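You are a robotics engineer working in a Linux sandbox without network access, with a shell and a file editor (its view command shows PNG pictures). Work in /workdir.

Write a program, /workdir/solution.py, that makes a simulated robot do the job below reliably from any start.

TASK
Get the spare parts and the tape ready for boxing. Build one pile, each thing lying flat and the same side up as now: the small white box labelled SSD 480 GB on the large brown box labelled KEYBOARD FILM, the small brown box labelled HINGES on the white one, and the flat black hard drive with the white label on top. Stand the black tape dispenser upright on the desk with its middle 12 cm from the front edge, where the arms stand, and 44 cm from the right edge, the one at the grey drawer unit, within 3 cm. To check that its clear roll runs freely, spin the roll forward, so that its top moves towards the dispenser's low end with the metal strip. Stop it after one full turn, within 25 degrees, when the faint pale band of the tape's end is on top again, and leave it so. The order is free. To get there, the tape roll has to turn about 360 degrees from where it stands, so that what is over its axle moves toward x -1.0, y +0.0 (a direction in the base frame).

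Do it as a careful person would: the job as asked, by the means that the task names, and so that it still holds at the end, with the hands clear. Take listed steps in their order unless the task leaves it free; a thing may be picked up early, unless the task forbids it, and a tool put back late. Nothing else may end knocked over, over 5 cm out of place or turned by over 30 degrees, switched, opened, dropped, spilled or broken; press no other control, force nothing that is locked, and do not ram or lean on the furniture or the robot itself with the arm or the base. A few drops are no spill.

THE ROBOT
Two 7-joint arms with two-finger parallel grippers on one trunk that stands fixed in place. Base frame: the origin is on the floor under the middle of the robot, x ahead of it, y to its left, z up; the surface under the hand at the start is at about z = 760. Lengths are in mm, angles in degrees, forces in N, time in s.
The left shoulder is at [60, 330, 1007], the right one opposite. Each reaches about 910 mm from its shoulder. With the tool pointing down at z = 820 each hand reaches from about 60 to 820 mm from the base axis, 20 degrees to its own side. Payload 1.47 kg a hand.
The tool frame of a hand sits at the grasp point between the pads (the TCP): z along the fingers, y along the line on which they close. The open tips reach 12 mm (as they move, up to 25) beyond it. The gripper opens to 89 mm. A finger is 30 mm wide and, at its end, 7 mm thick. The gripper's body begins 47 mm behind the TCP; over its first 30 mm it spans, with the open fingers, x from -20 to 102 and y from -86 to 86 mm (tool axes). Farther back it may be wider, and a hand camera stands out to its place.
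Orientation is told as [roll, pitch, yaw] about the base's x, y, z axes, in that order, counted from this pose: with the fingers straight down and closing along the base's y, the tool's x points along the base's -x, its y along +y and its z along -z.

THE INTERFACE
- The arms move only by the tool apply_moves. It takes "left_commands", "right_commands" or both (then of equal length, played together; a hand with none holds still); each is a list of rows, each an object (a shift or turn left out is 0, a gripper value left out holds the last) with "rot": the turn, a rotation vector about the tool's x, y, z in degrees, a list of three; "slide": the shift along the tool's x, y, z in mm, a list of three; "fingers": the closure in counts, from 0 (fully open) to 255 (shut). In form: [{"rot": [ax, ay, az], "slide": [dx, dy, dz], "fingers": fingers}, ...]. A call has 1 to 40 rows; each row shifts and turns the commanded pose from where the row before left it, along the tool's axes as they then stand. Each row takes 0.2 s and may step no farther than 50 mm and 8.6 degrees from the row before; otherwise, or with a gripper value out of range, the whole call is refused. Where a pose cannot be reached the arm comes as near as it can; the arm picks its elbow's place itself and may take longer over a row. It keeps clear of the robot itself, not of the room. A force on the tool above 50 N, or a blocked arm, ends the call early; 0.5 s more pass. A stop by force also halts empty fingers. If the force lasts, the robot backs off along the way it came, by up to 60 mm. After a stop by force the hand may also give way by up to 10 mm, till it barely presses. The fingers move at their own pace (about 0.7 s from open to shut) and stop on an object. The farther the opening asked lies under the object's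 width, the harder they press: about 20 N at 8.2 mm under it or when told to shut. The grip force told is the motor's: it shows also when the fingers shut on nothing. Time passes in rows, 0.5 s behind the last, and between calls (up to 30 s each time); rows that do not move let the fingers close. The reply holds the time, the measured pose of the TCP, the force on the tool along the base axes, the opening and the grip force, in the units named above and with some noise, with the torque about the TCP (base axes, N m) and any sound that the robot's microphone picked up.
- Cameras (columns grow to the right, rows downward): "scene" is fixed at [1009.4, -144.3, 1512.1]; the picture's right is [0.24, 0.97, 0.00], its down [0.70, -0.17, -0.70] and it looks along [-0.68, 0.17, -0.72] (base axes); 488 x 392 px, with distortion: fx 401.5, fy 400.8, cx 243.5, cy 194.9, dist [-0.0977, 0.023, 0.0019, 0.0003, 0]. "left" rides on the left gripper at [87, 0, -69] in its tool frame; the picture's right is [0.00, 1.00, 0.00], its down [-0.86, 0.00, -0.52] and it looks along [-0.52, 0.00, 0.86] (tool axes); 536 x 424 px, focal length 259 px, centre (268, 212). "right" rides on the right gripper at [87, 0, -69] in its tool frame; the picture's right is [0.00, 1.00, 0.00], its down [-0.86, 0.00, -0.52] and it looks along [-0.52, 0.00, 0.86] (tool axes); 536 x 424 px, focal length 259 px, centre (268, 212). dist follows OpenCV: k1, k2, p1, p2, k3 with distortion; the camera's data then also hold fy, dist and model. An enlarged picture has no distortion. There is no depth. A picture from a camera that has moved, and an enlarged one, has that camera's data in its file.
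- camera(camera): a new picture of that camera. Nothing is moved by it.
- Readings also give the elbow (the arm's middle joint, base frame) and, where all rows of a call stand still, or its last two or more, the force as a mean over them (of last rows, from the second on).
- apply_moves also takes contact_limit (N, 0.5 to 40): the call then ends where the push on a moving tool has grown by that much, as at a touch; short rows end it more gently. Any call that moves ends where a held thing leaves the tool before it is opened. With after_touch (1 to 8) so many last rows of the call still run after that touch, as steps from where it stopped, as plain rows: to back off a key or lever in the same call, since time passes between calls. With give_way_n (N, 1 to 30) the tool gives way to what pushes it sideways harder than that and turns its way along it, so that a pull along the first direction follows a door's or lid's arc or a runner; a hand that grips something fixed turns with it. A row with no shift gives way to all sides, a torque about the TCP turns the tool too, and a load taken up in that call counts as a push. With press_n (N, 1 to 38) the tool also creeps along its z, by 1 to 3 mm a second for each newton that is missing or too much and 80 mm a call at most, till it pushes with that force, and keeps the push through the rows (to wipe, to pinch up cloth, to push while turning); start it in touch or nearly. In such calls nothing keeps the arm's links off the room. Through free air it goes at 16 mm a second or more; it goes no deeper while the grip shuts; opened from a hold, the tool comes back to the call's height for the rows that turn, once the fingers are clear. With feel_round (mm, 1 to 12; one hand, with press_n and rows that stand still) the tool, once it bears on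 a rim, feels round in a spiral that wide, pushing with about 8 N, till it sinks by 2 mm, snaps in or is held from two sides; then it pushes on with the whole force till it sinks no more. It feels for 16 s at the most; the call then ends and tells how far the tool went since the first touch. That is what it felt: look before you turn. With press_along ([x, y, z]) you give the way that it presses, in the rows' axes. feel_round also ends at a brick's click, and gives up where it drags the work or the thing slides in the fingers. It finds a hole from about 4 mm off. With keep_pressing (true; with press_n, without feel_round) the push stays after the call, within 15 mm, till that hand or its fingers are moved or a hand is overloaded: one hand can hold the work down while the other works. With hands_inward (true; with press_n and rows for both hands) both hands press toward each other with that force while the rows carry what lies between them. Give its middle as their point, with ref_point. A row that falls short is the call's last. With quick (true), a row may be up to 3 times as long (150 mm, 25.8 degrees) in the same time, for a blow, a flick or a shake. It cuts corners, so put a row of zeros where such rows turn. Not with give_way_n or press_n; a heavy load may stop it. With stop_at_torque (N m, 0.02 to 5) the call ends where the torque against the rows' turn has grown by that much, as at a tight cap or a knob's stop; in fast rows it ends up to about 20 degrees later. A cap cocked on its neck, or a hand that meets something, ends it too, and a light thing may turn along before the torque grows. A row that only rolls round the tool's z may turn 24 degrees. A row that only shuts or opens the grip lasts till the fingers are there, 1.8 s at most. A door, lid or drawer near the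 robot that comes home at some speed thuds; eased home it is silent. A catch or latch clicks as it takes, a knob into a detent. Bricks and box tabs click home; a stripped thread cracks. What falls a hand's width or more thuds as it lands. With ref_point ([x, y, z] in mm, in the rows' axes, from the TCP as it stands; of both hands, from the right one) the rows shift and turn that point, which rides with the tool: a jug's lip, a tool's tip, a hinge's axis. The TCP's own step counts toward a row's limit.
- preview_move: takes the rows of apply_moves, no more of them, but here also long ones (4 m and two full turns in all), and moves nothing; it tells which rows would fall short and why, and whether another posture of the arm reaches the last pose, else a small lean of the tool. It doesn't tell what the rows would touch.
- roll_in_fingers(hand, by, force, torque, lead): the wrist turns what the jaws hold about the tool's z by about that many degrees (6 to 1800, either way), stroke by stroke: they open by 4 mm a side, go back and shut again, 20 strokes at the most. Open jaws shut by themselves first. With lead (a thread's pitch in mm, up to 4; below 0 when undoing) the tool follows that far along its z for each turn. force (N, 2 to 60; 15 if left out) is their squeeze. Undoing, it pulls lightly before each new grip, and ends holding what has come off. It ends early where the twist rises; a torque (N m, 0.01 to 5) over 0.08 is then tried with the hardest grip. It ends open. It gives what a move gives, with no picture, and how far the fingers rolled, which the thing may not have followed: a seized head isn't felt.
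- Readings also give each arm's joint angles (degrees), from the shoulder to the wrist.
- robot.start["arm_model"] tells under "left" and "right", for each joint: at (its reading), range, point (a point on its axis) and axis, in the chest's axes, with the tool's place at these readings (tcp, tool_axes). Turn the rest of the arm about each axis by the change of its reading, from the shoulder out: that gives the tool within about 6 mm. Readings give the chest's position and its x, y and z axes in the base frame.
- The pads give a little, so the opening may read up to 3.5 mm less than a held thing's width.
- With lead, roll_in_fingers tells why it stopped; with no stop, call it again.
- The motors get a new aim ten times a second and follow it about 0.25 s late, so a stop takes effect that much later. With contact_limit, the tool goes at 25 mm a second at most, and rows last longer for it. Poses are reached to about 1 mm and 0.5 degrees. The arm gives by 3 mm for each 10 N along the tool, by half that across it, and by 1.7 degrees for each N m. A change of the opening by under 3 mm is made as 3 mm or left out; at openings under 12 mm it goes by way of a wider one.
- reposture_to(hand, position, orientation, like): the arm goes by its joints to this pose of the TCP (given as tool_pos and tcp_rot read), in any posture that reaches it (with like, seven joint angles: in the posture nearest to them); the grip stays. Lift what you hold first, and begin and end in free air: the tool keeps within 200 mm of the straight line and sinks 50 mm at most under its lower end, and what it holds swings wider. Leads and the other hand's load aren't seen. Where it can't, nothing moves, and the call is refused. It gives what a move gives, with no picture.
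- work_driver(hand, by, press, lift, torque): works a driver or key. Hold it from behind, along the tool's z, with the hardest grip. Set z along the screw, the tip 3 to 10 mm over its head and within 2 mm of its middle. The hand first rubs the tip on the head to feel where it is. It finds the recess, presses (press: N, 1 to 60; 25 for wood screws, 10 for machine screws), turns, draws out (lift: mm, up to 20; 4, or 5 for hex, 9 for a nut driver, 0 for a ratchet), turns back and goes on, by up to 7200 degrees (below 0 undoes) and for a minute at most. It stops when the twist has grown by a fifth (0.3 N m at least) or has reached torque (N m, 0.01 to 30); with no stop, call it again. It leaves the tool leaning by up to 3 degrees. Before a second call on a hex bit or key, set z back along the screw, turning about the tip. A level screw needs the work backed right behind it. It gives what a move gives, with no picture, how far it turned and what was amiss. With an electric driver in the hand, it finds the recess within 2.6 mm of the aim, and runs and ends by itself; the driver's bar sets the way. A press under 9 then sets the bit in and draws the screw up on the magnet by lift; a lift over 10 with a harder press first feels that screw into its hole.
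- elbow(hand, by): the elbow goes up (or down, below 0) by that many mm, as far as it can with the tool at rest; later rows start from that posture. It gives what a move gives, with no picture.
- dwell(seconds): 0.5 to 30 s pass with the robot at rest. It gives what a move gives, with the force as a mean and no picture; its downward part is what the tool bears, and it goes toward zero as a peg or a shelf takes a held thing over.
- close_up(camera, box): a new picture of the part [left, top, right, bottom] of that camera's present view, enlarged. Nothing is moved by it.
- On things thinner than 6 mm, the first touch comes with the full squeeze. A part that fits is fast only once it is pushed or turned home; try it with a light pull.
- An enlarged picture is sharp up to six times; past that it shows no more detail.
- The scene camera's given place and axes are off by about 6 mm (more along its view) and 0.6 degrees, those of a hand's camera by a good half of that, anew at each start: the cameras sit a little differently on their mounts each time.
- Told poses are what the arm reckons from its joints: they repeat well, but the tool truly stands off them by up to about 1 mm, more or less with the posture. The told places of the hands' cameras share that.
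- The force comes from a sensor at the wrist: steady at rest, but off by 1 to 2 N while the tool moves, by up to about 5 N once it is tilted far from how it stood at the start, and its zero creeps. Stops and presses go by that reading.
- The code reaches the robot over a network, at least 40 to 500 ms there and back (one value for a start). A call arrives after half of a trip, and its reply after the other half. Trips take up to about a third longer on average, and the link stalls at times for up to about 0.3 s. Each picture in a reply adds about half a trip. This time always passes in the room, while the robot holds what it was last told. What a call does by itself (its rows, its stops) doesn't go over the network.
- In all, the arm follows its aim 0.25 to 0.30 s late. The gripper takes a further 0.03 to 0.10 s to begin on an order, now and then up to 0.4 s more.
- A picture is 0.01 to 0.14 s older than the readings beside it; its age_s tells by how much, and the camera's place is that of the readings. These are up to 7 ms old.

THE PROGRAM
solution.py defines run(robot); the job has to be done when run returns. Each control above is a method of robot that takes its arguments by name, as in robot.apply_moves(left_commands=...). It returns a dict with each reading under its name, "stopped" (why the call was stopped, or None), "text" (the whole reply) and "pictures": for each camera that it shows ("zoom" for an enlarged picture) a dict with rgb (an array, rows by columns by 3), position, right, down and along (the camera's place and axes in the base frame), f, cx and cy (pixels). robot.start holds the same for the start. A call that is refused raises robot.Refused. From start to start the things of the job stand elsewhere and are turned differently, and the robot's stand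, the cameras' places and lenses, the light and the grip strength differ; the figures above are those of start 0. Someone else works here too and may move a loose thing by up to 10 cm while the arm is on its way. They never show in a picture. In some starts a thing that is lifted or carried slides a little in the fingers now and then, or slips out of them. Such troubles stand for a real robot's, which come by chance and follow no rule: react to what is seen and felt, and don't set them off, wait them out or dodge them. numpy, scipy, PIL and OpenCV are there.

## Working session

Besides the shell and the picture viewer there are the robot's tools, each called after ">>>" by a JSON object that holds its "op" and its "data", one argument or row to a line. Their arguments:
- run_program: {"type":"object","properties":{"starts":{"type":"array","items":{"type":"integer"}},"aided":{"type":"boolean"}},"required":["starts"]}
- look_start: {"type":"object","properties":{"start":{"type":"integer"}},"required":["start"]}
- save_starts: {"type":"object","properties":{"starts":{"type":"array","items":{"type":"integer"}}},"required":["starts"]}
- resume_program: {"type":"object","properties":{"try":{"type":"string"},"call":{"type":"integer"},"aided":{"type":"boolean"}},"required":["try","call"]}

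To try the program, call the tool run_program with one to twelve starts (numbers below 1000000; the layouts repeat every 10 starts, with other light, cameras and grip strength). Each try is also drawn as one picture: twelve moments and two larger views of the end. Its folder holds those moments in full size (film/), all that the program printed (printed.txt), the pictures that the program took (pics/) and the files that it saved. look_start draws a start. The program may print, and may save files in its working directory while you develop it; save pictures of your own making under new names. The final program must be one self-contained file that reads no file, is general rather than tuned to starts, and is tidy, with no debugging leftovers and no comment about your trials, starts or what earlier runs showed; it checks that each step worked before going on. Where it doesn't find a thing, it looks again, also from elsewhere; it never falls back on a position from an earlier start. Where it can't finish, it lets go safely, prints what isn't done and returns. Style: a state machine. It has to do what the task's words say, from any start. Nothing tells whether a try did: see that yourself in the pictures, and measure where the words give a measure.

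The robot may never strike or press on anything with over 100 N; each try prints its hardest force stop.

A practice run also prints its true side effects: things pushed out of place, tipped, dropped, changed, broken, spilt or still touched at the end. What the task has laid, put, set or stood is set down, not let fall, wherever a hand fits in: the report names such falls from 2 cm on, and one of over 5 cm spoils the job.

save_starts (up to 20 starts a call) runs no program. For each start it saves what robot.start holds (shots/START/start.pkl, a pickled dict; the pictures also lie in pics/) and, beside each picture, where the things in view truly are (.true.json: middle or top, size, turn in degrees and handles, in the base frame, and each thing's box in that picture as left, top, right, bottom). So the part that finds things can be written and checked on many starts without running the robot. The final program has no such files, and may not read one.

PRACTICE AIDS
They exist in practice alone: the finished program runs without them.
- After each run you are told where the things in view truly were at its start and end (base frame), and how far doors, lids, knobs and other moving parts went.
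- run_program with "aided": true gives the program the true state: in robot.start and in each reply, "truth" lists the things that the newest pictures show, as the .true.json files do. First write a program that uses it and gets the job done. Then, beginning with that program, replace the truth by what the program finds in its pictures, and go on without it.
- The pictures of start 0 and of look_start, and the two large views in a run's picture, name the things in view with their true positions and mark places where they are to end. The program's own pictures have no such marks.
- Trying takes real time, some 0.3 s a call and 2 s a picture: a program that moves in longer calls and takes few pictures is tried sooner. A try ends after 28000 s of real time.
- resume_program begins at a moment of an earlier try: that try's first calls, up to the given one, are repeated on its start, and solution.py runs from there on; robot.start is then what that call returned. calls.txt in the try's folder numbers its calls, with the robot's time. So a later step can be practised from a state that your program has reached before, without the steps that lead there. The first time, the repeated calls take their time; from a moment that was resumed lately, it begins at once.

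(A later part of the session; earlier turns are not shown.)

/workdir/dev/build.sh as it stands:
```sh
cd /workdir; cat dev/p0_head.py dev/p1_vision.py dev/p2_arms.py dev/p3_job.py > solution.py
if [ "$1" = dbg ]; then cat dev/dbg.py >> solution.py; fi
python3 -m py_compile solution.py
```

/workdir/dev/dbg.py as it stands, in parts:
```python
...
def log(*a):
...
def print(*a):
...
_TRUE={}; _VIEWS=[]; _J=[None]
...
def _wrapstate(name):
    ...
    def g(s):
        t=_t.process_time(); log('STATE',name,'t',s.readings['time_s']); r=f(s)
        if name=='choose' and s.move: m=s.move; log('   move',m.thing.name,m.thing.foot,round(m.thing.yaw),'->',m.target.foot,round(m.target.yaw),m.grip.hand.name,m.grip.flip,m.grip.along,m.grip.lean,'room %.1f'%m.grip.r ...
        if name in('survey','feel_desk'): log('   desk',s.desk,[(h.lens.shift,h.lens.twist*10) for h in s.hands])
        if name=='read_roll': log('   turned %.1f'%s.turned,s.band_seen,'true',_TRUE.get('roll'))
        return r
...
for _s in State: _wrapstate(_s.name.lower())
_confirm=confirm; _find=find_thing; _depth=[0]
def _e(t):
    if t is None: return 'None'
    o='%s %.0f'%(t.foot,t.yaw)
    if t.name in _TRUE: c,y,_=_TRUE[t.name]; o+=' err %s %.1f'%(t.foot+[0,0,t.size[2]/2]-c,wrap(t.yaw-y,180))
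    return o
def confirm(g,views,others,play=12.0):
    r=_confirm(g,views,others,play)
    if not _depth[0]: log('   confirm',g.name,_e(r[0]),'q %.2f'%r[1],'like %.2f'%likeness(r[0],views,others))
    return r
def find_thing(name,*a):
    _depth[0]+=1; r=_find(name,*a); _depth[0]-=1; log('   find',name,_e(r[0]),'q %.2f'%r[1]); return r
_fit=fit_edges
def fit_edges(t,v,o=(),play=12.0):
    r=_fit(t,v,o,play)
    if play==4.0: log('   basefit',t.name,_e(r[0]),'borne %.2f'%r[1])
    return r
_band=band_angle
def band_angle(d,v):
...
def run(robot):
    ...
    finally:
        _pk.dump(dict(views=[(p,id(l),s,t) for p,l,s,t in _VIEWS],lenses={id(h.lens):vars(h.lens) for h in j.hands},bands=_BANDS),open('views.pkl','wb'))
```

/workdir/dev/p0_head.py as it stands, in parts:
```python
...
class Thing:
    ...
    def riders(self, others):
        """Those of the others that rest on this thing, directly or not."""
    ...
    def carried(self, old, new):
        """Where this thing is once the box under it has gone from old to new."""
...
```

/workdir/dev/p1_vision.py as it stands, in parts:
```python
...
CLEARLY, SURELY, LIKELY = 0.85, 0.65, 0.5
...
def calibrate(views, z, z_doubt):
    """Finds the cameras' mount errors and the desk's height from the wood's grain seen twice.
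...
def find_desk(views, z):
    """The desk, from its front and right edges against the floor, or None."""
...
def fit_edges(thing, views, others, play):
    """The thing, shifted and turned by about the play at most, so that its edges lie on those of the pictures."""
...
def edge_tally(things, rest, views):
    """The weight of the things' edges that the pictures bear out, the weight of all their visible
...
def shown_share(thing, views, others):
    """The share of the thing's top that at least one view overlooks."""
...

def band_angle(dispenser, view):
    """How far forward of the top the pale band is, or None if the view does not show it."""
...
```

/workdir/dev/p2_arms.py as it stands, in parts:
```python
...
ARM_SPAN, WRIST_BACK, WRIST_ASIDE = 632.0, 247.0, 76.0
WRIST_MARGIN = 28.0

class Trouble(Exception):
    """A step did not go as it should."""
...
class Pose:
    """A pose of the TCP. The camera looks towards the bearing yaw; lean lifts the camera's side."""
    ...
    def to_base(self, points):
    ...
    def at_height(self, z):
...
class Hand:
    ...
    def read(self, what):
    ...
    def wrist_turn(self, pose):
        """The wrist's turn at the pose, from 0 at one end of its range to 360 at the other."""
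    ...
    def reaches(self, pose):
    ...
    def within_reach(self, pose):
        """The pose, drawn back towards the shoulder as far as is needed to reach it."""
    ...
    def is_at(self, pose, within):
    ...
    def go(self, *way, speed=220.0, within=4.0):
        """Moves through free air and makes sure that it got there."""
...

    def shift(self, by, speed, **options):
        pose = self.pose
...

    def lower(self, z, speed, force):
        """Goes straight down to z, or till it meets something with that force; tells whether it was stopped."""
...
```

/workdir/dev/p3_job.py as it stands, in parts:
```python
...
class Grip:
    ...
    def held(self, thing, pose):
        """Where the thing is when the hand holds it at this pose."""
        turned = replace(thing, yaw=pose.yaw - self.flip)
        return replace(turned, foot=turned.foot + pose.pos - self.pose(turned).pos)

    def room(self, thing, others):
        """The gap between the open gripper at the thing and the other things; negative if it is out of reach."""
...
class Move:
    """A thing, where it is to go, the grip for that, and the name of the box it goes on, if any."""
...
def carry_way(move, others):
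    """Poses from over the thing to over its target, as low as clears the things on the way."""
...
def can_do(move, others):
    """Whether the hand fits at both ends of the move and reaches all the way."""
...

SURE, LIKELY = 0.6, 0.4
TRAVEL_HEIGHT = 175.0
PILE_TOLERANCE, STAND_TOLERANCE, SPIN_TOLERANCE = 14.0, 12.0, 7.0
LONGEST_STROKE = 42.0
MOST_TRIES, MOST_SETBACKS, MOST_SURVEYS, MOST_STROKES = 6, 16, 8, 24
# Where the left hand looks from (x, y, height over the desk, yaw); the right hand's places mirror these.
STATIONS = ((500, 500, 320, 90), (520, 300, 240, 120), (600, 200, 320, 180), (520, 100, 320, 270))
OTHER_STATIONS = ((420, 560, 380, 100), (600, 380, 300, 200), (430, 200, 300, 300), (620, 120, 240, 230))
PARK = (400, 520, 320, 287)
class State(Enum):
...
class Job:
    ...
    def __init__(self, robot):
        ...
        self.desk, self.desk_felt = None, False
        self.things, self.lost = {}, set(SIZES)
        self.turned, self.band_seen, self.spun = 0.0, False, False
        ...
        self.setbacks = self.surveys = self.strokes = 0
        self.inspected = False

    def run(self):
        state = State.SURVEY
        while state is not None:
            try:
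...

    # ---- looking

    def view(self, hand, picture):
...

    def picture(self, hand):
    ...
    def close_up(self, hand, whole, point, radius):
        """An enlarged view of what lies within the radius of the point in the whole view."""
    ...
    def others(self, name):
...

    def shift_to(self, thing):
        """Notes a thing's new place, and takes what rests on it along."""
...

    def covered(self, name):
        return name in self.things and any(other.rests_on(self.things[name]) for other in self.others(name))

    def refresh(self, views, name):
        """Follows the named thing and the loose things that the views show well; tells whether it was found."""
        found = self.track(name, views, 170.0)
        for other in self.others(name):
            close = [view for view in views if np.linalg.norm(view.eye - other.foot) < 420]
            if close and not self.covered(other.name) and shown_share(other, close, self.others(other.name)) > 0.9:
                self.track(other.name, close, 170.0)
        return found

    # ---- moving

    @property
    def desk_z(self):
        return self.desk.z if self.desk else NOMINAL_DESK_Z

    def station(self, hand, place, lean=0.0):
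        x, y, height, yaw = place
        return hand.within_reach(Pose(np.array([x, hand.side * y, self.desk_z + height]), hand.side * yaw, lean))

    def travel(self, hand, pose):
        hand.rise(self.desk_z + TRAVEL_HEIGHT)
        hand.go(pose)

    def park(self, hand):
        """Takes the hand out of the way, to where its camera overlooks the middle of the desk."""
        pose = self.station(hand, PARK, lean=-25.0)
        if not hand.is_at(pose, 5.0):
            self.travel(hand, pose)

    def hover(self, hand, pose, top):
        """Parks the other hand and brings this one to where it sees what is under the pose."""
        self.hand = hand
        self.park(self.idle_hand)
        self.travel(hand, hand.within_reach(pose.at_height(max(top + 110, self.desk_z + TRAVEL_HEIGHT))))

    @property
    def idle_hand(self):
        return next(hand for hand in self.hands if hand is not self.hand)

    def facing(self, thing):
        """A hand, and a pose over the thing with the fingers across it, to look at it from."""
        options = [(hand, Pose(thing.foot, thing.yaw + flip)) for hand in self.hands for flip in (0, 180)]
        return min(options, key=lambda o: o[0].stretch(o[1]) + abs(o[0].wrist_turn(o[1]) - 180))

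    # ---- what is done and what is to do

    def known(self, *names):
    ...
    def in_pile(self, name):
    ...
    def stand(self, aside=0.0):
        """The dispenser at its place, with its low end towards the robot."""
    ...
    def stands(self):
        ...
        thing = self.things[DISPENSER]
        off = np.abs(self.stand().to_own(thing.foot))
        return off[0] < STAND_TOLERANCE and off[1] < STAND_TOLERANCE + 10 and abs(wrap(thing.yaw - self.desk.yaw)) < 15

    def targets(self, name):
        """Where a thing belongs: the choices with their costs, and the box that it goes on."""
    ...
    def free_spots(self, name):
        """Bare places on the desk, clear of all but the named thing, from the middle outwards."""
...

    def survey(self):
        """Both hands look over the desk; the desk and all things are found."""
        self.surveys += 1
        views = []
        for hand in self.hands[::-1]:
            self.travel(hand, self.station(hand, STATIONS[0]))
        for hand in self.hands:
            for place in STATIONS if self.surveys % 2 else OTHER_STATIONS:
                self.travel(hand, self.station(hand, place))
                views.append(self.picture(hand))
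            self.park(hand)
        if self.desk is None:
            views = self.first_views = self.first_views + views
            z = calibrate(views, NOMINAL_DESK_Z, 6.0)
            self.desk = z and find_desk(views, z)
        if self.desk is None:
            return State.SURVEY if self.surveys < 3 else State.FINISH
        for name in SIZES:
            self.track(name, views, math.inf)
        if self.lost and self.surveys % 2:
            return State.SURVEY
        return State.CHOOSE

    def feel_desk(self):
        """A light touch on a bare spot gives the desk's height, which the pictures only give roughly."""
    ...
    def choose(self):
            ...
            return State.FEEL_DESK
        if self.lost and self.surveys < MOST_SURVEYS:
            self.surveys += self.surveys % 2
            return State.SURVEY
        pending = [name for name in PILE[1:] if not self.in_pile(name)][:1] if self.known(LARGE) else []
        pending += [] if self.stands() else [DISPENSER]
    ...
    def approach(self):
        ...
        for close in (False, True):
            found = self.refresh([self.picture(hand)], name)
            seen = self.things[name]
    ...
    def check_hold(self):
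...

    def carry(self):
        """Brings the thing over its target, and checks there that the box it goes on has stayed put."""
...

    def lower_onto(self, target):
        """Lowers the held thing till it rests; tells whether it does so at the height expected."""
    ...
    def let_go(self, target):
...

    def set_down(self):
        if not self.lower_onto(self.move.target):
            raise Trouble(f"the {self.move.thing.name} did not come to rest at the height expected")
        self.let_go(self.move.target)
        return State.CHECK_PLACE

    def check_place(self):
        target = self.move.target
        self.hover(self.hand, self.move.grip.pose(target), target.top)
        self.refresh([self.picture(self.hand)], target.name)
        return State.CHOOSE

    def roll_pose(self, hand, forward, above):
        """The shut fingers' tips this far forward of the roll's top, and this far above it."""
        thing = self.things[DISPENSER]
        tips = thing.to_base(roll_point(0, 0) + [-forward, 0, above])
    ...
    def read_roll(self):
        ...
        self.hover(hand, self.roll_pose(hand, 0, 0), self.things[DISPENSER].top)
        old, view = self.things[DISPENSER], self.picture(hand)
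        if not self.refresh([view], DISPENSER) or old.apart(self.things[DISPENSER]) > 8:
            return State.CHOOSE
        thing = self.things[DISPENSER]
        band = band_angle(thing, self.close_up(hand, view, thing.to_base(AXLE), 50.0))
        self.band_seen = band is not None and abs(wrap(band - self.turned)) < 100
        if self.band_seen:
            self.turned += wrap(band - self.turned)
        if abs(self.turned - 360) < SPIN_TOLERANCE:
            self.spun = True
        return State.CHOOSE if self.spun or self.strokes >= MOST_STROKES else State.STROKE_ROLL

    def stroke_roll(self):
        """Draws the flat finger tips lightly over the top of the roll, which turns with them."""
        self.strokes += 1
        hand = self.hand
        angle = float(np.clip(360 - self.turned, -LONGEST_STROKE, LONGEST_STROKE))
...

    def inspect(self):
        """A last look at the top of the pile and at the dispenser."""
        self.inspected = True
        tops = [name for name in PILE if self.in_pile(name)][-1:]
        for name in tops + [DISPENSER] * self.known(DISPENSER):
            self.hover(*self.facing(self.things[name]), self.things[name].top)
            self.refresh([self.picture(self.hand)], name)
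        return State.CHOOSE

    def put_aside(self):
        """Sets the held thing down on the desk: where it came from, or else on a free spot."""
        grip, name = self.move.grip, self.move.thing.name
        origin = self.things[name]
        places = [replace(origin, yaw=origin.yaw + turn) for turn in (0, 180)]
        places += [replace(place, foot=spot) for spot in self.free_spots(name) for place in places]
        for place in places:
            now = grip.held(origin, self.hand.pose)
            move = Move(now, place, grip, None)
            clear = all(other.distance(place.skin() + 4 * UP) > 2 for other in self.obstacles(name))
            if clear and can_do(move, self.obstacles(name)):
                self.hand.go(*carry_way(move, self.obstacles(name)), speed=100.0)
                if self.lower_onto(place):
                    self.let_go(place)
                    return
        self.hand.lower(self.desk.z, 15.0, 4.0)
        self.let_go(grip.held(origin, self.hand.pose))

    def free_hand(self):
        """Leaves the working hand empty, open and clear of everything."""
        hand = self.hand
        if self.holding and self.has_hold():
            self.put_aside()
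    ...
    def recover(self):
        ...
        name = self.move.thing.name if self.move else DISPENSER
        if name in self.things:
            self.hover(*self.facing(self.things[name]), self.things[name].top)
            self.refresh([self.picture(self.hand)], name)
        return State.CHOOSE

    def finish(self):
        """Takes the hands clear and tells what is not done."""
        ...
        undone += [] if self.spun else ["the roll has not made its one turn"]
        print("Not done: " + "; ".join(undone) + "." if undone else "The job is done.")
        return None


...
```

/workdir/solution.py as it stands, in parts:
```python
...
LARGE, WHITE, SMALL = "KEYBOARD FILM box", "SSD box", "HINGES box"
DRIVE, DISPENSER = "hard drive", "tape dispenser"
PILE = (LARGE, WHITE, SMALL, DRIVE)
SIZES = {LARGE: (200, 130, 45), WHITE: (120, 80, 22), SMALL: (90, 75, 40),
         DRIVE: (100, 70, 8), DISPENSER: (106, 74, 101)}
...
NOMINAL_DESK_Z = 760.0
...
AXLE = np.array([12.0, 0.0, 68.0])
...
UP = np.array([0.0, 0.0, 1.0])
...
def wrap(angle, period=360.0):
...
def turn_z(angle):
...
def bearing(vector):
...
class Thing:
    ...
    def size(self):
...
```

```bash
cd /workdir; cp dev/p3_job.py dev/p3_job_old.py; python3 - <<'E'
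p='dev/p1_vision.py'; s=open(p).read()
s=s.replace('''def band_angle(''','''def stays(thing, views, others):
    """Whether the views, which need not show its top, still show the thing's edges where they should be."""
    borne, visible, _ = edge_tally([fit_edges(thing, views, others, 3)], others, views)
    return borne >= 0.4 * visible


def band_angle(''')
open(p,'w').write(s)

p='dev/p2_arms.py'; s=open(p).read()
s=s.replace('''    def shift(self, by''','''    def raise_elbow(self):
        """Puts an elbow that has wandered back over the arm, where the joints have the most room."""
        pose = self.pose
        if abs(self.read("joint angles")[2]) > 35:
            like = [-self.side * bearing(pose.pos - self.shoulder), 0, 0, 105, 0, 85,
                    self.side * (self.wrist_turn(pose) - 180)]
            self.readings.update(self.robot.reposture_to(
                hand=self.name, position=self.read("tool_pos"), orientation=self.read("tcp_rot"), like=like))
            self.told_pos, self.told_axes = self.pos, self.axes

    def shift(self, by''')
s=s.replace("WRIST_MARGIN = 28.0","WRIST_MARGIN = 22.0")
open(p,'w').write(s)

p='dev/p3_job.py'; s=open(p).read()
def cut(a,b,new):
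    global s
    i=s.index(a); j=s.index(b,i); s=s[:i]+new+s[j:]
s=s.replace("SURE, LIKELY = 0.6, 0.4\n","")
s=s.replace("PILE_TOLERANCE, STAND_TOLERANCE, SPIN_TOLERANCE = 14.0, 12.0, 7.0","PILE_TOLERANCE, STAND_TOLERANCE, SPIN_TOLERANCE = 14.0, 20.0, 7.0")
s=s.replace("MOST_TRIES, MOST_SETBACKS, MOST_SURVEYS, MOST_STROKES = 6, 16, 8, 24","MOST_TRIES, MOST_SETBACKS, MOST_STEPS = 8, 20, 300")
cut("        self.things, self.lost = {}","    # ---- looking",'''        self.things, self.lost, self.missing = {}, set(SIZES), set()
        self.turned, self.spun, self.inspected = 0.0, False, False
        self.tries, self.failures = Counter(), Counter()

    def run(self):
        state, setbacks = State.SURVEY, 0
        for _ in range(MOST_STEPS):
            if state is State.FINISH or setbacks >= MOST_SETBACKS:
                break
            try:
                state = getattr(self, state.name.lower())()
            except (Trouble, self.robot.Refused) as trouble:
                print(f"{state.name}: {trouble}")
                state, setbacks = State.RECOVER, setbacks + 1
        self.finish()

''')
cut("    def shift_to(self","    # ---- moving",'''    def covered(self, name):
        return name in self.things and bool(self.things[name].riders(self.others(name)))

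    def well_shown(self, name, views):
        thing = self.things[name]
        close = [view for view in views if np.linalg.norm(view.eye - thing.foot) < 420]
        if name == LARGE:
            return bool(close) and shown_share(thing, close, ()) > 0.8
        return bool(close) and shown_share(thing, close, self.others(name)) > 0.9

    def refresh(self, views, names, radius=170.0):
        """Follows the named things and all that the views show well; those not found count as lost.

        The large box comes first, as it takes the pile along, and then the pile from the top down,
        as the thing on top vouches for the boxes that it hides.
        """
        for name in (LARGE, DISPENSER, DRIVE, SMALL, WHITE):
            if name != LARGE and self.covered(name):
                self.lost.discard(name)
            elif name in names or self.known(name) and self.well_shown(name, views):
                if name != LARGE and LARGE in self.lost and name in self.on_large():
                    continue
                group = locate(name, self.things.get(name), self.others(name), views, self.desk, radius)
                self.things.update((thing.name, thing) for thing in group or ())
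                self.lost = self.lost - {name} if group else self.lost | {name}
        self.missing &= self.lost
        return self.known(*names)

    def on_large(self):
        return [thing.name for thing in self.things[LARGE].riders(self.others(LARGE))] if LARGE in self.things else []

    def examine(self, name):
        """Looks at a thing from above and at a slant, with whichever hand gets there most easily."""
        thing, views = self.things[name], []
        for turns, back, lean in (((0, 180), 0, 0.0), ((45, 135, 225, 315), 90, -15.0)):
            options = []
            for hand, turn in itertools.product(self.hands, turns):
                yaw = thing.yaw + turn
                ideal = Pose(thing.foot - back * turn_z(yaw)[:, 0], yaw, lean).at_height(self.over(thing.top))
                pose = hand.within_reach(ideal)
                effort = (5 * np.linalg.norm(pose.pos - ideal.pos) + 300 * (hand is not self.hand)
                          + abs(hand.wrist_turn(pose) - hand.wrist_turn(hand.pose)) + 1000 * (not hand.reaches(pose)))
                options.append((effort, hand, pose))
            self.hover(*min(options, key=lambda option: option[0])[1:], thing.top)
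            views.append(self.picture(self.hand))
        self.refresh(views, [name])

''')
cut("    def park(self","    # ---- what is done",'''    def park(self, hand):
        """Takes the hand out of the way, to where its camera overlooks the middle of the desk."""
        pose = self.station(hand, PARK, lean=-25.0)
        if not hand.is_at(pose, 5.0):
            self.travel(hand, pose)
            hand.raise_elbow()

    def over(self, top):
        return max(top + 110, self.desk_z + TRAVEL_HEIGHT)

    def hover(self, hand, pose, top):
        """Parks the other hand and brings this one to where it sees what is under the pose."""
        self.hand = hand
        self.park(self.idle_hand)
        self.travel(hand, hand.within_reach(pose.at_height(self.over(top))))

    @property
    def idle_hand(self):
        return next(hand for hand in self.hands if hand is not self.hand)

''')
cut("        off = np.abs(self.stand()","    def targets",'''        return thing.apart(self.stand()) < STAND_TOLERANCE and abs(wrap(thing.yaw - self.desk.yaw)) < 15

''')
cut("    def survey(self)","    def feel_desk",'''    def survey(self):
        """Both hands look over the desk for all things, and from other places if one is not found."""
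        views = []
        for stations in (STATIONS, OTHER_STATIONS):
            for hand in self.hands[::-1]:
                self.travel(hand, self.station(hand, stations[0]))
                hand.raise_elbow()
            for hand in self.hands:
                for place in stations:
                    self.travel(hand, self.station(hand, place))
                    views.append(self.picture(hand))
                self.park(hand)
            if self.desk is None:
                self.first_views = self.first_views[:2] + views
                z = calibrate(self.first_views, NOMINAL_DESK_Z, 6.0)
                self.desk = z and find_desk(self.first_views, z)
            if self.desk and self.refresh(views, SIZES, math.inf):
                break
        self.missing = set(self.lost)
        return State.CHOOSE if self.desk else State.FINISH

''')
s=s.replace('''        if self.lost and self.surveys < MOST_SURVEYS:
            self.surveys += self.surveys % 2
            return State.SURVEY
''','''        if self.lost - self.missing:
            return State.SURVEY
''')
s=s.replace('''            self.inspected = False
            return State.APPROACH
        if self.known(DISPENSER) and not self.spun and self.strokes < MOST_STROKES:
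            self.inspected = False
''','''            self.spun &= self.move.thing.name != DISPENSER
            self.inspected = False
            return State.APPROACH
        if self.known(DISPENSER) and not self.spun:
            self.inspected = False
''')
s=s.replace("found = self.refresh([self.picture(hand)], name)","found = self.refresh([self.picture(hand)], [name])")
cut("    def carry(self)","    def lower_onto",'''    def aim_anew(self):
        """Looks at the pile past the load and from the idle hand; if it has been moved, the target follows it."""
        move, hand = self.move, self.hand
        if move.base is None:
            return False
        old = self.things[LARGE]
        views = [self.picture(hand), self.close_up(self.idle_hand, self.picture(self.idle_hand), old.foot, 190.0)]
        group = locate(LARGE, old, self.others(LARGE), views, self.desk, 170.0)
        if group is None:
            self.lost.add(LARGE)
            raise Trouble(f"the {LARGE} is no longer where it was")
        if group[0].apart(old) < 6:
            if not stays(self.things[move.base], views, self.others(move.base)):
                self.lost.add(move.base)
                raise Trouble(f"the {move.base} is no longer where it was")
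            return False
        print("The pile has been moved; following it.")
        self.things.update((thing.name, thing) for thing in group)
        self.move = replace(move, thing=move.grip.held(move.thing, hand.pose), target=move.target.carried(old, group[0]))
        if not can_do(self.move, self.obstacles(move.thing.name)):
            raise Trouble("the pile is now out of this grip's reach")
        return True

    def carry(self):
        """Lifts the thing and brings it over its target."""
        way = carry_way(self.move, self.obstacles(self.move.thing.name))
        for poses, speed in ((way[:1], 60.0), (way, 120.0)):
            self.hand.go(*poses, speed=speed)
            self.check_hold()
        return State.CARRY if self.aim_anew() else State.SET_DOWN

''')
cut("    def set_down(self)","    def roll_pose",'''    def set_down(self):
        """Lowers the thing till it rests, and lets go only if what it goes on is still under it."""
        rests = self.lower_onto(self.move.target)
        if self.aim_anew():
            return State.CARRY
        if not rests:
            raise Trouble(f"the {self.move.thing.name} did not come to rest at the height expected")
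        self.let_go(self.move.target)
        return State.CHECK_PLACE

    def check_place(self):
        self.examine(self.move.thing.name)
        return State.CHOOSE

''')
cut("        old, view = self.things[DISPENSER], self.picture(hand)","    def stroke_roll",'''        old, view = self.things[DISPENSER], self.picture(hand)
        if not self.refresh([view], [DISPENSER]) or old.apart(self.things[DISPENSER]) > 8:
            return State.CHOOSE
        thing = self.things[DISPENSER]
        band = band_angle(thing, self.close_up(hand, view, thing.to_base(AXLE), 50.0))
        if band is not None and abs(wrap(band - self.turned)) < 60:
            self.turned += wrap(band - self.turned)
        self.spun = abs(self.turned - 360) < SPIN_TOLERANCE
        return State.CHOOSE if self.spun else State.STROKE_ROLL

''')
s=s.replace("        self.strokes += 1\n","")
cut("    def inspect(self)","    def free_hand",'''    def inspect(self):
        """With both hands clear, a last look from either side at the pile and at the dispenser."""
        self.inspected = True
        for hand in self.hands:
            self.park(hand)
        wholes = [self.picture(hand) for hand in self.hands]
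        for names in ([name for name in PILE if self.in_pile(name)], [DISPENSER] * self.known(DISPENSER)):
            if names:
                middle = self.things[names[0]].foot + 50 * UP
                views = [self.close_up(hand, whole, middle, 150.0) for hand, whole in zip(self.hands, wholes)]
                self.lost |= {name for name in (names[0], names[-1])
                              if not stays(self.things[name], views, self.others(name))}
        return State.CHOOSE

    def put_aside(self):
        """Sets the held thing down where it came from, or else on a free spot, or else right under the hand."""
        grip, name, hand = self.move.grip, self.move.thing.name, self.hand
        origin, obstacles = self.things[name], self.obstacles(name)
        now = grip.held(origin, hand.pose)
        places = [replace(origin, foot=spot, yaw=origin.yaw + turn)
                  for spot in [origin.foot] + self.free_spots(name) for turn in (0, 180)]
        moves = (Move(now, place, grip, None) for place in places
                 if all(other.distance(place.skin() + 4 * UP) > 2 for other in obstacles))
        move = next((move for move in moves if can_do(move, obstacles)), None)
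        if move:
            hand.go(*carry_way(move, obstacles), speed=100.0)
        if not (move and self.lower_onto(move.target)):
            hand.lower(self.desk.z, 15.0, 4.0)
        self.let_go(move.target if move else grip.held(origin, hand.pose))

''')
s=s.replace('''        if name in self.things:
            self.hover(*self.facing(self.things[name]), self.things[name].top)
            self.refresh([self.picture(self.hand)], name)
        return State.CHOOSE
''','''        if name in self.things:
            self.examine(name)
        return State.CHOOSE
''')
s=s.replace('''else "The job is done.")
        return None
''','''else "The job is done.")
''')
open(p,'w').write(s)

p='dev/dbg.py'; s=open(p).read()
cut("_confirm=confirm","_band=band_angle",'''def _e(t):
    if t is None: return 'None'
    o='%s %.0f'%(t.foot,t.yaw)
    if t.name in _TRUE: c,y,_=_TRUE[t.name]; o+=' err %s %.1f'%(t.foot+[0,0,t.size[2]/2]-c,wrap(t.yaw-y,180))
    return o
_locate=locate
def locate(name,old,others,views,desk,radius):
    t=_t.process_time(); r=_locate(name,old,others,views,desk,radius); q=''
    if r:
        b,v,f=edge_tally(r,[o for o in others if o.name not in [x.name for x in r]],views); q='share %.2f'%(b/v)+(' shift %.0f'%old.apart(r[0]) if old else '')
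    log('   locate',name,_e(r and r[0]),q,'views',len(views),'#',len(_VIEWS)-1,'cpu %.1f'%(_t.process_time()-t)); return r
_stays=stays
def stays(t,views,others):
    b,v,f=edge_tally([fit_edges(t,views,others,3)],others,views); log('   stays',t.name,_e(t),'share %.2f of %.0f'%(b/max(v,1),v),'#',len(_VIEWS)-1); return _stays(t,views,others)
''')
s=s.replace(",s.band_seen,",",")
s=s.replace("if name=='choose' and s.move:","if name=='choose' and r is State.APPROACH:")
s=s.replace("            return rep\n","            if k=='reposture_to': log('    repost',kw['hand'],rep['time_s'],np.round(rep[kw['hand']+'_joint angles']).astype(int),rep['stopped'])\n            return rep\n")
s=s.replace("        _pk.dump(","        log('END',{k:_e(t) for k,t in j.things.items()})\n        _pk.dump(")
open(p,'w').write(s)
E
sh dev/build.sh dbg; python3 -m pyflakes solution.py 2>/dev/null | head; grep -n "facing\|self.track\|surveys\|strokes" dev/p3_job.py
```

```text
507:        """Looks at the roll from behind; where the band shows, it corrects the count of the strokes."""
```

>>> {"op": "run_program", "data": {
  "starts": [40,41,42,43,44,45,46,47,48,49],
  "aided": true
}}

```text
start 40: the program ran to its end; ended at 325 s after 226 calls; force stops 0; side effects: none; picture: runs/010_start40/film.png
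truly, at the start (base frame, mm): tape roll middle [598.0, -176.0, 828.0], turned to -0.0 degrees (shut 0.0, open 360.0); spares box middle [431.0, 209.0, 771.0], turned -176.0 degrees; spares box middle [443.0, -1.0, 782.0], turned -170.0 degrees; spares box middle [499.0, 322.0, 780.0], turned 166.0 degrees; hard drive middle [423.0, -326.0, 764.0], turned 79.0 degrees; tape dispenser middle [586.0, -176.0, 810.0], turned -90.0 degrees; bare desk edge top [475.0, -40.0, 760.0], turned -90.0 degrees; old toothbrush middle [760.0, -193.0, 773.0], turned 37.0 degrees; screw tray middle [813.0, 210.0, 776.0], turned -109.0 degrees; keyboard ribbon middle [818.0, -135.0, 772.0], its own corners [[768.0, -122.0, 765.0], [768.0, -146.0, 769.0], [868.0, -149.0, 770.0], [870.0, -125.0, 770.0]], 100% lying open; coin cell middle [841.0, 272.0, 766.0], turned -90.0 degrees; laptop fan middle [699.0, -448.0, 772.0], turned to -0.0 degrees (shut 0.0, open 360.0); vibration motor middle [836.0, 164.0, 767.0], turned -177.0 degrees; touchpad bracket middle [748.0, 2.0, 762.0], turned -94.0 degrees; yellow warning plate middle [850.0, 192.0, 765.0], turned -132.0 degrees; cartridge fuse middle [826.0, 406.0, 763.0], turned -101.0 degrees
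truly, at the end (base frame, mm): tape roll middle [476.0, -296.0, 828.0], turned to 362.8 degrees (shut 0.0, open 360.0); spares box middle [445.0, 0.0, 816.0], turned -170.0 degrees; spares box middle [443.0, -1.0, 782.0], turned -170.0 degrees; spares box middle [445.0, 1.0, 847.0], turned -169.0 degrees; hard drive middle [442.0, -1.0, 871.0], turned 101.0 degrees; tape dispenser middle [464.0, -296.0, 810.0], turned -90.0 degrees; bare desk edge top [475.0, -40.0, 760.0], turned -90.0 degrees; laptop fan middle [699.0, -448.0, 772.0], turned to -0.0 degrees (shut 0.0, open 360.0); opened laptop middle [717.0, -543.0, 769.0], turned -100.0 degrees; microfibre cloth middle [718.0, 518.0, 763.0], its own corners [[629.0, 600.0, 763.0], [636.0, 434.0, 763.0], [802.0, 438.0, 763.0], [796.0, 604.0, 763.0]], 100% lying open
truly, parts that move: tape roll turns from 0 (shut) to 360 (open) degrees: -0 at the start, -0.2 to 362.8 on the way, 362.8 at the end; laptop fan turns from 0 (shut) to 360 (open) degrees: -0 at the start, -0 to -0 on the way, -0 at the end; laptop lid turns from 0 (shut) to 130 (open) degrees: 108.5 at the start, 108.5 to 108.5 on the way, 108.5 at the end; fourth tower drawer slides from 0 (shut) to 95 (open) mm: 0 at the start, 0 to 0 on the way, 0 at the end
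CARRY: the left hand was stopped: stopped in row 11 (left hand): the held thing left the tool; the commanded pose is now the measured one
The job is done.

start 41: the program ran to its end; ended at 286 s after 210 calls; force stops 0; side effects: none; picture: runs/010_start41/film.png
truly, at the start (base frame, mm): tape roll middle [577.0, -178.0, 828.0], turned to -0.0 degrees (shut 0.0, open 360.0); spares box middle [534.0, 331.0, 771.0], turned -159.0 degrees; spares box middle [593.0, -30.0, 782.0], turned 10.0 degrees; spares box middle [402.0, 328.0, 780.0], turned -74.0 degrees; hard drive middle [393.0, -190.0, 764.0], turned -120.0 degrees; tape dispenser middle [565.0, -178.0, 810.0], turned -90.0 degrees; bare desk edge top [475.0, -40.0, 760.0], turned -90.0 degrees
truly, at the end (base frame, mm): tape roll middle [485.0, -297.0, 828.0], turned to 361.2 degrees (shut 0.0, open 360.0); spares box middle [594.0, -28.0, 816.0], turned -170.0 degrees; spares box middle [593.0, -30.0, 782.0], turned 10.0 degrees; spares box middle [595.0, -29.0, 847.0], turned 10.0 degrees; hard drive middle [596.0, -30.0, 871.0], turned -80.0 degrees; tape dispenser middle [473.0, -297.0, 810.0], turned -90.0 degrees; bare desk edge top [475.0, -40.0, 760.0], turned -90.0 degrees; laptop fan middle [699.0, -448.0, 772.0], turned to -0.0 degrees (shut 0.0, open 360.0); opened laptop middle [717.0, -543.0, 769.0], turned -100.0 degrees; microfibre cloth middle [718.0, 518.0, 763.0], its own corners [[629.0, 600.0, 763.0], [636.0, 434.0, 763.0], [802.0, 438.0, 763.0], [796.0, 604.0, 763.0]], 100% lying open
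truly, parts that move: tape roll turns from 0 (shut) to 360 (open) degrees: -0 at the start, -0.5 to 361.2 on the way, 361.2 at the end; laptop fan turns from 0 (shut) to 360 (open) degrees: -0 at the start, -0 to -0 on the way, -0 at the end; laptop lid turns from 0 (shut) to 130 (open) degrees: 108.5 at the start, 108.5 to 108.5 on the way, 108.5 at the end; top tower drawer slides from 0 (shut) to 95 (open) mm: 0 at the start, 0 to 0 on the way, 0 at the end; fourth tower drawer slides from 0 (shut) to 95 (open) mm: 0 at the start, 0 to 0 on the way, 0 at the end; second tower drawer slides from 0 (shut) to 95 (open) mm: 56 at the start, 56 to 56 on the way, 56 at the end
The job is done.

start 42: the program ran to its end; ended at 306 s after 209 calls; force stops 0; side effects: none; picture: runs/010_start42/film.png
truly, at the start (base frame, mm): tape roll middle [616.0, -265.0, 828.0], turned to -0.0 degrees (shut 0.0, open 360.0); spares box middle [499.0, 329.0, 771.0], turned 27.0 degrees; spares box middle [584.0, -2.0, 782.0], turned -88.0 degrees; spares box middle [448.0, 82.0, 780.0], turned 111.0 degrees; hard drive middle [404.0, -213.0, 764.0], turned 47.0 degrees; tape dispenser middle [604.0, -265.0, 810.0], turned -90.0 degrees; bare desk edge top [475.0, -90.0, 760.0], turned -90.0 degrees; old toothbrush middle [760.0, -243.0, 773.0], turned 37.0 degrees; laptop fan middle [699.0, -498.0, 772.0], turned to -0.0 degrees (shut 0.0, open 360.0); keyboard ribbon middle [818.0, -185.0, 772.0], its own corners [[768.0, -172.0, 765.0], [768.0, -196.0, 769.0], [868.0, -199.0, 770.0], [870.0, -175.0, 770.0]], 100% lying open; touchpad bracket middle [748.0, -48.0, 762.0], turned -94.0 degrees
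truly, at the end (base frame, mm): tape roll middle [482.0, -348.0, 828.0], turned to 362.5 degrees (shut 0.0, open 360.0); spares box middle [585.0, -1.0, 816.0], turned 92.0 degrees; spares box middle [584.0, -2.0, 782.0], turned -88.0 degrees; spares box middle [585.0, -4.0, 847.0], turned 92.0 degrees; hard drive middle [584.0, -4.0, 871.0], turned 2.0 degrees; tape dispenser middle [470.0, -348.0, 810.0], turned -90.0 degrees; bare desk edge top [475.0, -90.0, 760.0], turned -90.0 degrees; laptop fan middle [699.0, -498.0, 772.0], turned to -0.0 degrees (shut 0.0, open 360.0); opened laptop middle [717.0, -593.0, 769.0], turned -100.0 degrees
truly, parts that move: tape roll turns from 0 (shut) to 360 (open) degrees: -0 at the start, -0.7 to 362.5 on the way, 362.5 at the end; laptop fan turns from 0 (shut) to 360 (open) degrees: -0 at the start, -0 to -0 on the way, -0 at the end; laptop lid turns from 0 (shut) to 130 (open) degrees: 108.5 at the start, 108.5 to 108.5 on the way, 108.5 at the end; top tower drawer slides from 0 (shut) to 95 (open) mm: 0 at the start, 0 to 0 on the way, 0 at the end; fourth tower drawer slides from 0 (shut) to 95 (open) mm: 0 at the start, 0 to 0 on the way, 0 at the end; third tower drawer slides from 0 (shut) to 95 (open) mm: 0 at the start, 0 to 0 on the way, 0 at the end
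The job is done.

start 43: the program ran to its end; ended at 368 s after 218 calls; force stops 0; side effects: none; picture: runs/010_start43/film.png
truly, at the start (base frame, mm): tape roll middle [616.0, -197.0, 828.0], turned to -0.0 degrees (shut 0.0, open 360.0); spares box middle [580.0, 377.0, 771.0], turned -53.0 degrees; spares box middle [597.0, 26.0, 782.0], turned 172.0 degrees; spares box middle [432.0, 144.0, 780.0], turned 98.0 degrees; hard drive middle [481.0, -191.0, 764.0], turned -15.0 degrees; tape dispenser middle [604.0, -197.0, 810.0], turned -90.0 degrees; bare desk edge top [525.0, -40.0, 760.0], turned -90.0 degrees; opened laptop middle [767.0, -543.0, 769.0], turned -100.0 degrees
truly, at the end (base frame, mm): tape roll middle [532.0, -300.0, 828.0], turned to 362.3 degrees (shut 0.0, open 360.0); spares box middle [599.0, 25.0, 816.0], turned -8.0 degrees; spares box middle [597.0, 26.0, 782.0], turned 172.0 degrees; spares box middle [600.0, 25.0, 847.0], turned 172.0 degrees; hard drive middle [599.0, 27.0, 871.0], turned -98.0 degrees; tape dispenser middle [520.0, -300.0, 810.0], turned -90.0 degrees; bare desk edge top [525.0, -40.0, 760.0], turned -90.0 degrees
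truly, parts that move: tape roll turns from 0 (shut) to 360 (open) degrees: -0 at the start, -0.4 to 362.3 on the way, 362.3 at the end; laptop fan turns from 0 (shut) to 360 (open) degrees: -0 at the start, -0 to -0 on the way, -0 at the end; laptop lid turns from 0 (shut) to 130 (open) degrees: 108.5 at the start, 108.5 to 108.5 on the way, 108.5 at the end; top tower drawer slides from 0 (shut) to 95 (open) mm: 0 at the start, 0 to 0 on the way, 0 at the end; fourth tower drawer slides from 0 (shut) to 95 (open) mm: 0 at the start, 0 to 0 on the way, 0 at the end
The hard drive or a thing near it is not where it was; planning anew.
The job is done.

start 44: the program ran to its end; ended at 363 s after 210 calls; force stops 0; side effects: none; picture: runs/010_start44/film.png
truly, at the start (base frame, mm): tape roll middle [709.0, -230.0, 828.0], turned to -0.0 degrees (shut 0.0, open 360.0); spares box middle [637.0, 337.0, 771.0], turned -11.0 degrees; spares box middle [548.0, -30.0, 782.0], turned 83.0 degrees; spares box middle [588.0, 182.0, 780.0], turned 145.0 degrees; hard drive middle [537.0, -220.0, 764.0], turned 156.0 degrees; tape dispenser middle [697.0, -230.0, 810.0], turned -90.0 degrees
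truly, at the end (base frame, mm): tape roll middle [582.0, -299.0, 828.0], turned to 361.6 degrees (shut 0.0, open 360.0); spares box middle [548.0, -32.0, 816.0], turned -97.0 degrees; spares box middle [548.0, -30.0, 782.0], turned 83.0 degrees; spares box middle [548.0, -32.0, 847.0], turned 83.0 degrees; hard drive middle [549.0, -31.0, 871.0], turned 172.0 degrees; tape dispenser middle [570.0, -299.0, 810.0], turned -90.0 degrees
truly, parts that move: tape roll turns from 0 (shut) to 360 (open) degrees: -0 at the start, -0.1 to 361.6 on the way, 361.6 at the end; laptop fan turns from 0 (shut) to 360 (open) degrees: -0 at the start, -0 to -0 on the way, -0 at the end; laptop lid turns from 0 (shut) to 130 (open) degrees: 108.5 at the start, 108.5 to 108.5 on the way, 108.5 at the end
The job is done.

start 45: the program ran to its end; ended at 354 s after 211 calls; force stops 0; side effects: none; picture: runs/010_start45/film.png
truly, at the start (base frame, mm): tape roll middle [710.0, -157.0, 828.0], turned to -0.0 degrees (shut 0.0, open 360.0); spares box middle [522.0, 332.0, 771.0], turned 151.0 degrees; spares box middle [693.0, 28.0, 782.0], turned 67.0 degrees; spares box middle [519.0, 77.0, 780.0], turned -133.0 degrees; hard drive middle [550.0, -199.0, 764.0], turned 165.0 degrees; tape dispenser middle [698.0, -157.0, 810.0], turned -90.0 degrees; bare desk edge top [575.0, -40.0, 760.0], turned -90.0 degrees; laptop fan middle [799.0, -448.0, 772.0], turned to -0.0 degrees (shut 0.0, open 360.0); old toothbrush middle [860.0, -193.0, 773.0], turned 37.0 degrees; opened laptop middle [817.0, -543.0, 769.0], turned -100.0 degrees; keyboard ribbon middle [918.0, -135.0, 772.0], its own corners [[868.0, -122.0, 765.0], [868.0, -146.0, 769.0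], [968.0, -149.0, 770.0], [970.0, -125.0, 770.0]], 100% lying open
truly, at the end (base frame, mm): tape roll middle [583.0, -294.0, 828.0], turned to 363.3 degrees (shut 0.0, open 360.0); spares box middle [694.0, 29.0, 816.0], turned 157.0 degrees; spares box middle [693.0, 28.0, 782.0], turned 67.0 degrees; spares box middle [694.0, 29.0, 847.0], turned 157.0 degrees; hard drive middle [692.0, 30.0, 871.0], turned 68.0 degrees; tape dispenser middle [571.0, -294.0, 810.0], turned -90.0 degrees; bare desk edge top [575.0, -40.0, 760.0], turned -90.0 degrees
truly, parts that move: tape roll turns from 0 (shut) to 360 (open) degrees: -0 at the start, -0.7 to 363.3 on the way, 363.3 at the end; laptop fan turns from 0 (shut) to 360 (open) degrees: -0 at the start, -0 to -0 on the way, -0 at the end; laptop lid turns from 0 (shut) to 130 (open) degrees: 108.5 at the start, 108.5 to 108.5 on the way, 108.5 at the end
The job is done.

start 46: the program ran to its end; ended at 387 s after 208 calls; force stops 0; side effects: none; picture: runs/010_start46/film.png
truly, at the start (base frame, mm): tape roll middle [669.0, -275.0, 828.0], turned to -0.0 degrees (shut 0.0, open 360.0); spares box middle [626.0, 235.0, 771.0], turned -53.0 degrees; spares box middle [601.0, 30.0, 782.0], turned 35.0 degrees; spares box middle [465.0, 220.0, 780.0], turned 41.0 degrees; hard drive middle [468.0, -224.0, 764.0], turned 57.0 degrees; tape dispenser middle [657.0, -275.0, 810.0], turned -90.0 degrees; bare desk edge top [525.0, -90.0, 760.0], turned -90.0 degrees; old toothbrush middle [810.0, -243.0, 773.0], turned 37.0 degrees; laptop fan middle [749.0, -498.0, 772.0], turned to -0.0 degrees (shut 0.0, open 360.0); keyboard ribbon middle [868.0, -185.0, 772.0],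 its own corners [[818.0, -172.0, 765.0], [818.0, -196.0, 769.0], [918.0, -199.0, 770.0], [920.0, -175.0, 770.0]], 100% lying open; touchpad bracket middle [798.0, -48.0, 762.0], turned -94.0 degrees; red precision screwdriver middle [891.0, -321.0, 769.0], turned 86.0 degrees; woven work mat middle [923.0, -200.0, 761.0], turned -92.0 degrees; orange precision screwdriver middle [909.0, -376.0, 768.0], turned 99.0 degrees; laptop top case middle [933.0, -171.0, 768.0], turned -93.0 degrees
truly, at the end (base frame, mm): tape roll middle [535.0, -346.0, 828.0], turned to 361.6 degrees (shut 0.0, open 360.0); spares box middle [601.0, 29.0, 816.0], turned 35.0 degrees; spares box middle [601.0, 30.0, 782.0], turned 35.0 degrees; spares box middle [602.0, 28.0, 847.0], turned 35.0 degrees; hard drive middle [603.0, 28.0, 871.0], turned 126.0 degrees; tape dispenser middle [523.0, -346.0, 810.0], turned -90.0 degrees; bare desk edge top [525.0, -90.0, 760.0], turned -90.0 degrees
truly, parts that move: tape roll turns from 0 (shut) to 360 (open) degrees: -0 at the start, -0.5 to 361.6 on the way, 361.6 at the end; laptop fan turns from 0 (shut) to 360 (open) degrees: -0 at the start, -0 to -0 on the way, -0 at the end; top tower drawer slides from 0 (shut) to 95 (open) mm: 0 at the start, 0 to 0 on the way, 0 at the end; laptop lid turns from 0 (shut) to 130 (open) degrees: 108.5 at the start, 108.5 to 108.5 on the way, 108.5 at the end; fourth tower drawer slides from 0 (shut) to 95 (open) mm: 0 at the start, 0 to 0 on the way, 0 at the end
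The job is done.

start 47: the program ran to its end; ended at 355 s after 252 calls; force stops 0; side effects: none; picture: runs/010_start47/film.png
truly, at the start (base frame, mm): tape roll middle [605.0, -186.0, 828.0], turned to -0.0 degrees (shut 0.0, open 360.0); spares box middle [515.0, 426.0, 771.0], turned 54.0 degrees; spares box middle [588.0, 119.0, 782.0], turned -19.0 degrees; spares box middle [402.0, 122.0, 780.0], turned 30.0 degrees; hard drive middle [456.0, -137.0, 764.0], turned -17.0 degrees; tape dispenser middle [593.0, -186.0, 810.0], turned -90.0 degrees; bare desk edge top [475.0, 10.0, 760.0], turned -90.0 degrees; touchpad bracket middle [748.0, 52.0, 762.0], turned -94.0 degrees
truly, at the end (base frame, mm): tape roll middle [482.0, -250.0, 828.0], turned to 360.0 degrees (shut 0.0, open 360.0); spares box middle [587.0, 119.0, 816.0], turned -19.0 degrees; spares box middle [588.0, 119.0, 782.0], turned -19.0 degrees; spares box middle [587.0, 119.0, 847.0], turned -18.0 degrees; hard drive middle [587.0, 120.0, 871.0], turned -109.0 degrees; tape dispenser middle [470.0, -250.0, 810.0], turned -90.0 degrees; bare desk edge top [475.0, 10.0, 760.0], turned -90.0 degrees; opened laptop middle [717.0, -493.0, 769.0], turned -100.0 degrees; laptop fan middle [699.0, -398.0, 772.0], turned to -0.0 degrees (shut 0.0, open 360.0)
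truly, parts that move: tape roll turns from 0 (shut) to 360 (open) degrees: -0 at the start, -0 to 360 on the way, 360 at the end; laptop fan turns from 0 (shut) to 360 (open) degrees: -0 at the start, -0 to -0 on the way, -0 at the end; laptop lid turns from 0 (shut) to 130 (open) degrees: 108.5 at the start, 108.5 to 108.5 on the way, 108.5 at the end; second tower drawer slides from 0 (shut) to 95 (open) mm: 56 at the start, 56 to 56 on the way, 56 at the end; fourth tower drawer slides from 0 (shut) to 95 (open) mm: 0 at the start, 0 to 0 on the way, 0 at the end; top tower drawer slides from 0 (shut) to 95 (open) mm: 0 at the start, 0 to 0 on the way, 0 at the end; third tower drawer slides from 0 (shut) to 95 (open) mm: 0 at the start, 0 to 0 on the way, 0 at the end
CARRY: the right hand was stopped: stopped in row 7 (right hand): the held thing left the tool; the commanded pose is now the measured one
CARRY: the right hand fell short of its aim
RECOVER: the right hand fell short of its aim
The job is done.

start 48: the program ran to its end; ended at 322 s after 226 calls; force stops 0; side effects: none; picture: runs/010_start48/film.png
truly, at the start (base frame, mm): tape roll middle [585.0, -186.0, 828.0], turned to -0.0 degrees (shut 0.0, open 360.0); spares box middle [574.0, 466.0, 771.0], turned 83.0 degrees; spares box middle [580.0, 50.0, 782.0], turned -90.0 degrees; spares box middle [432.0, 82.0, 780.0], turned 61.0 degrees; hard drive middle [395.0, -129.0, 764.0], turned -146.0 degrees; tape dispenser middle [573.0, -186.0, 810.0], turned -90.0 degrees; bare desk edge top [475.0, 10.0, 760.0], turned -90.0 degrees; laptop fan middle [699.0, -398.0, 772.0], turned to -0.0 degrees (shut 0.0, open 360.0); old toothbrush middle [760.0, -143.0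, 773.0], turned 37.0 degrees; opened laptop middle [717.0, -493.0, 769.0], turned -100.0 degrees; keyboard ribbon middle [818.0, -85.0, 772.0], its own corners [[768.0, -72.0, 765.0], [768.0, -96.0, 769.0], [868.0, -99.0, 770.0], [870.0, -75.0, 770.0]], 100% lying open; red precision screwdriver middle [841.0, -221.0, 769.0], turned 86.0 degrees; orange precision screwdriver middle [859.0, -276.0, 768.0], turned 99.0 degrees; laptop lid middle [839.0, -515.0, 866.0], turned to 108.5 degrees (shut 0.0, open 130.0); woven work mat middle [873.0, -100.0, 761.0], turned -92.0 degrees; touchpad bracket middle [748.0, 52.0, 762.0], turned -94.0 degrees
truly, at the end (base frame, mm): tape roll middle [481.0, -249.0, 828.0], turned to 361.5 degrees (shut 0.0, open 360.0); spares box middle [582.0, 50.0, 816.0], turned 90.0 degrees; spares box middle [580.0, 50.0, 782.0], turned -90.0 degrees; spares box middle [581.0, 50.0, 847.0], turned 90.0 degrees; hard drive middle [580.0, 50.0, 871.0], turned -180.0 degrees; tape dispenser middle [469.0, -249.0, 810.0], turned -90.0 degrees; bare desk edge top [475.0, 10.0, 760.0], turned -90.0 degrees; opened laptop middle [717.0, -493.0, 769.0], turned -100.0 degrees; laptop fan middle [699.0, -398.0, 772.0], turned to -0.0 degrees (shut 0.0, open 360.0)
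truly, parts that move: tape roll turns from 0 (shut) to 360 (open) degrees: -0 at the start, -0 to 361.5 on the way, 361.5 at the end; laptop fan turns from 0 (shut) to 360 (open) degrees: -0 at the start, -0 to -0 on the way, -0 at the end; laptop lid turns from 0 (shut) to 130 (open) degrees: 108.5 at the start, 108.5 to 108.5 on the way, 108.5 at the end; top tower drawer slides from 0 (shut) to 95 (open) mm: 0 at the start, 0 to 0 on the way, 0 at the end; fourth tower drawer slides from 0 (shut) to 95 (open) mm: 0 at the start, 0 to 0 on the way, 0 at the end
CARRY: the left hand was stopped: stopped in row 5 (left hand): the held thing left the tool; the commanded pose is now the measured one
The job is done.

start 49: the program ran to its end; ended at 305 s after 209 calls; force stops 0; side effects: none; picture: runs/010_start49/film.png
truly, at the start (base frame, mm): tape roll middle [534.0, -187.0, 828.0], turned to -0.0 degrees (shut 0.0, open 360.0); spares box middle [649.0, 316.0, 771.0], turned 91.0 degrees; spares box middle [642.0, 43.0, 782.0], turned 93.0 degrees; spares box middle [537.0, 378.0, 780.0], turned 25.0 degrees; hard drive middle [492.0, 53.0, 764.0], turned 172.0 degrees; tape dispenser middle [522.0, -187.0, 810.0], turned -90.0 degrees; bare desk edge top [525.0, -40.0, 760.0], turned -90.0 degrees; touchpad bracket middle [798.0, 2.0, 762.0], turned -94.0 degrees; old toothbrush middle [810.0, -193.0, 773.0], turned 37.0 degrees; screw tray middle [863.0, 210.0, 776.0], turned -109.0 degrees; microfibre cloth middle [768.0, 518.0, 763.0], its own corners [[679.0, 600.0, 763.0], [686.0, 434.0, 763.0], [852.0, 438.0, 763.0], [846.0, 604.0, 763.0]], 100% lying open
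truly, at the end (base frame, mm): tape roll middle [532.0, -298.0, 828.0], turned to 363.0 degrees (shut 0.0, open 360.0); spares box middle [643.0, 44.0, 816.0], turned 93.0 degrees; spares box middle [642.0, 43.0, 782.0], turned 93.0 degrees; spares box middle [644.0, 43.0, 847.0], turned 92.0 degrees; hard drive middle [643.0, 43.0, 871.0], turned -177.0 degrees; tape dispenser middle [520.0, -298.0, 810.0], turned -90.0 degrees; bare desk edge top [525.0, -40.0, 760.0], turned -90.0 degrees
truly, parts that move: tape roll turns from 0 (shut) to 360 (open) degrees: -0 at the start, -0.1 to 363 on the way, 363 at the end; laptop fan turns from 0 (shut) to 360 (open) degrees: -0 at the start, -0 to -0 on the way, -0 at the end; laptop lid turns from 0 (shut) to 130 (open) degrees: 108.5 at the start, 108.5 to 108.5 on the way, 108.5 at the end; top tower drawer slides from 0 (shut) to 95 (open) mm: 0 at the start, 0 to 0 on the way, 0 at the end
The job is done.
```

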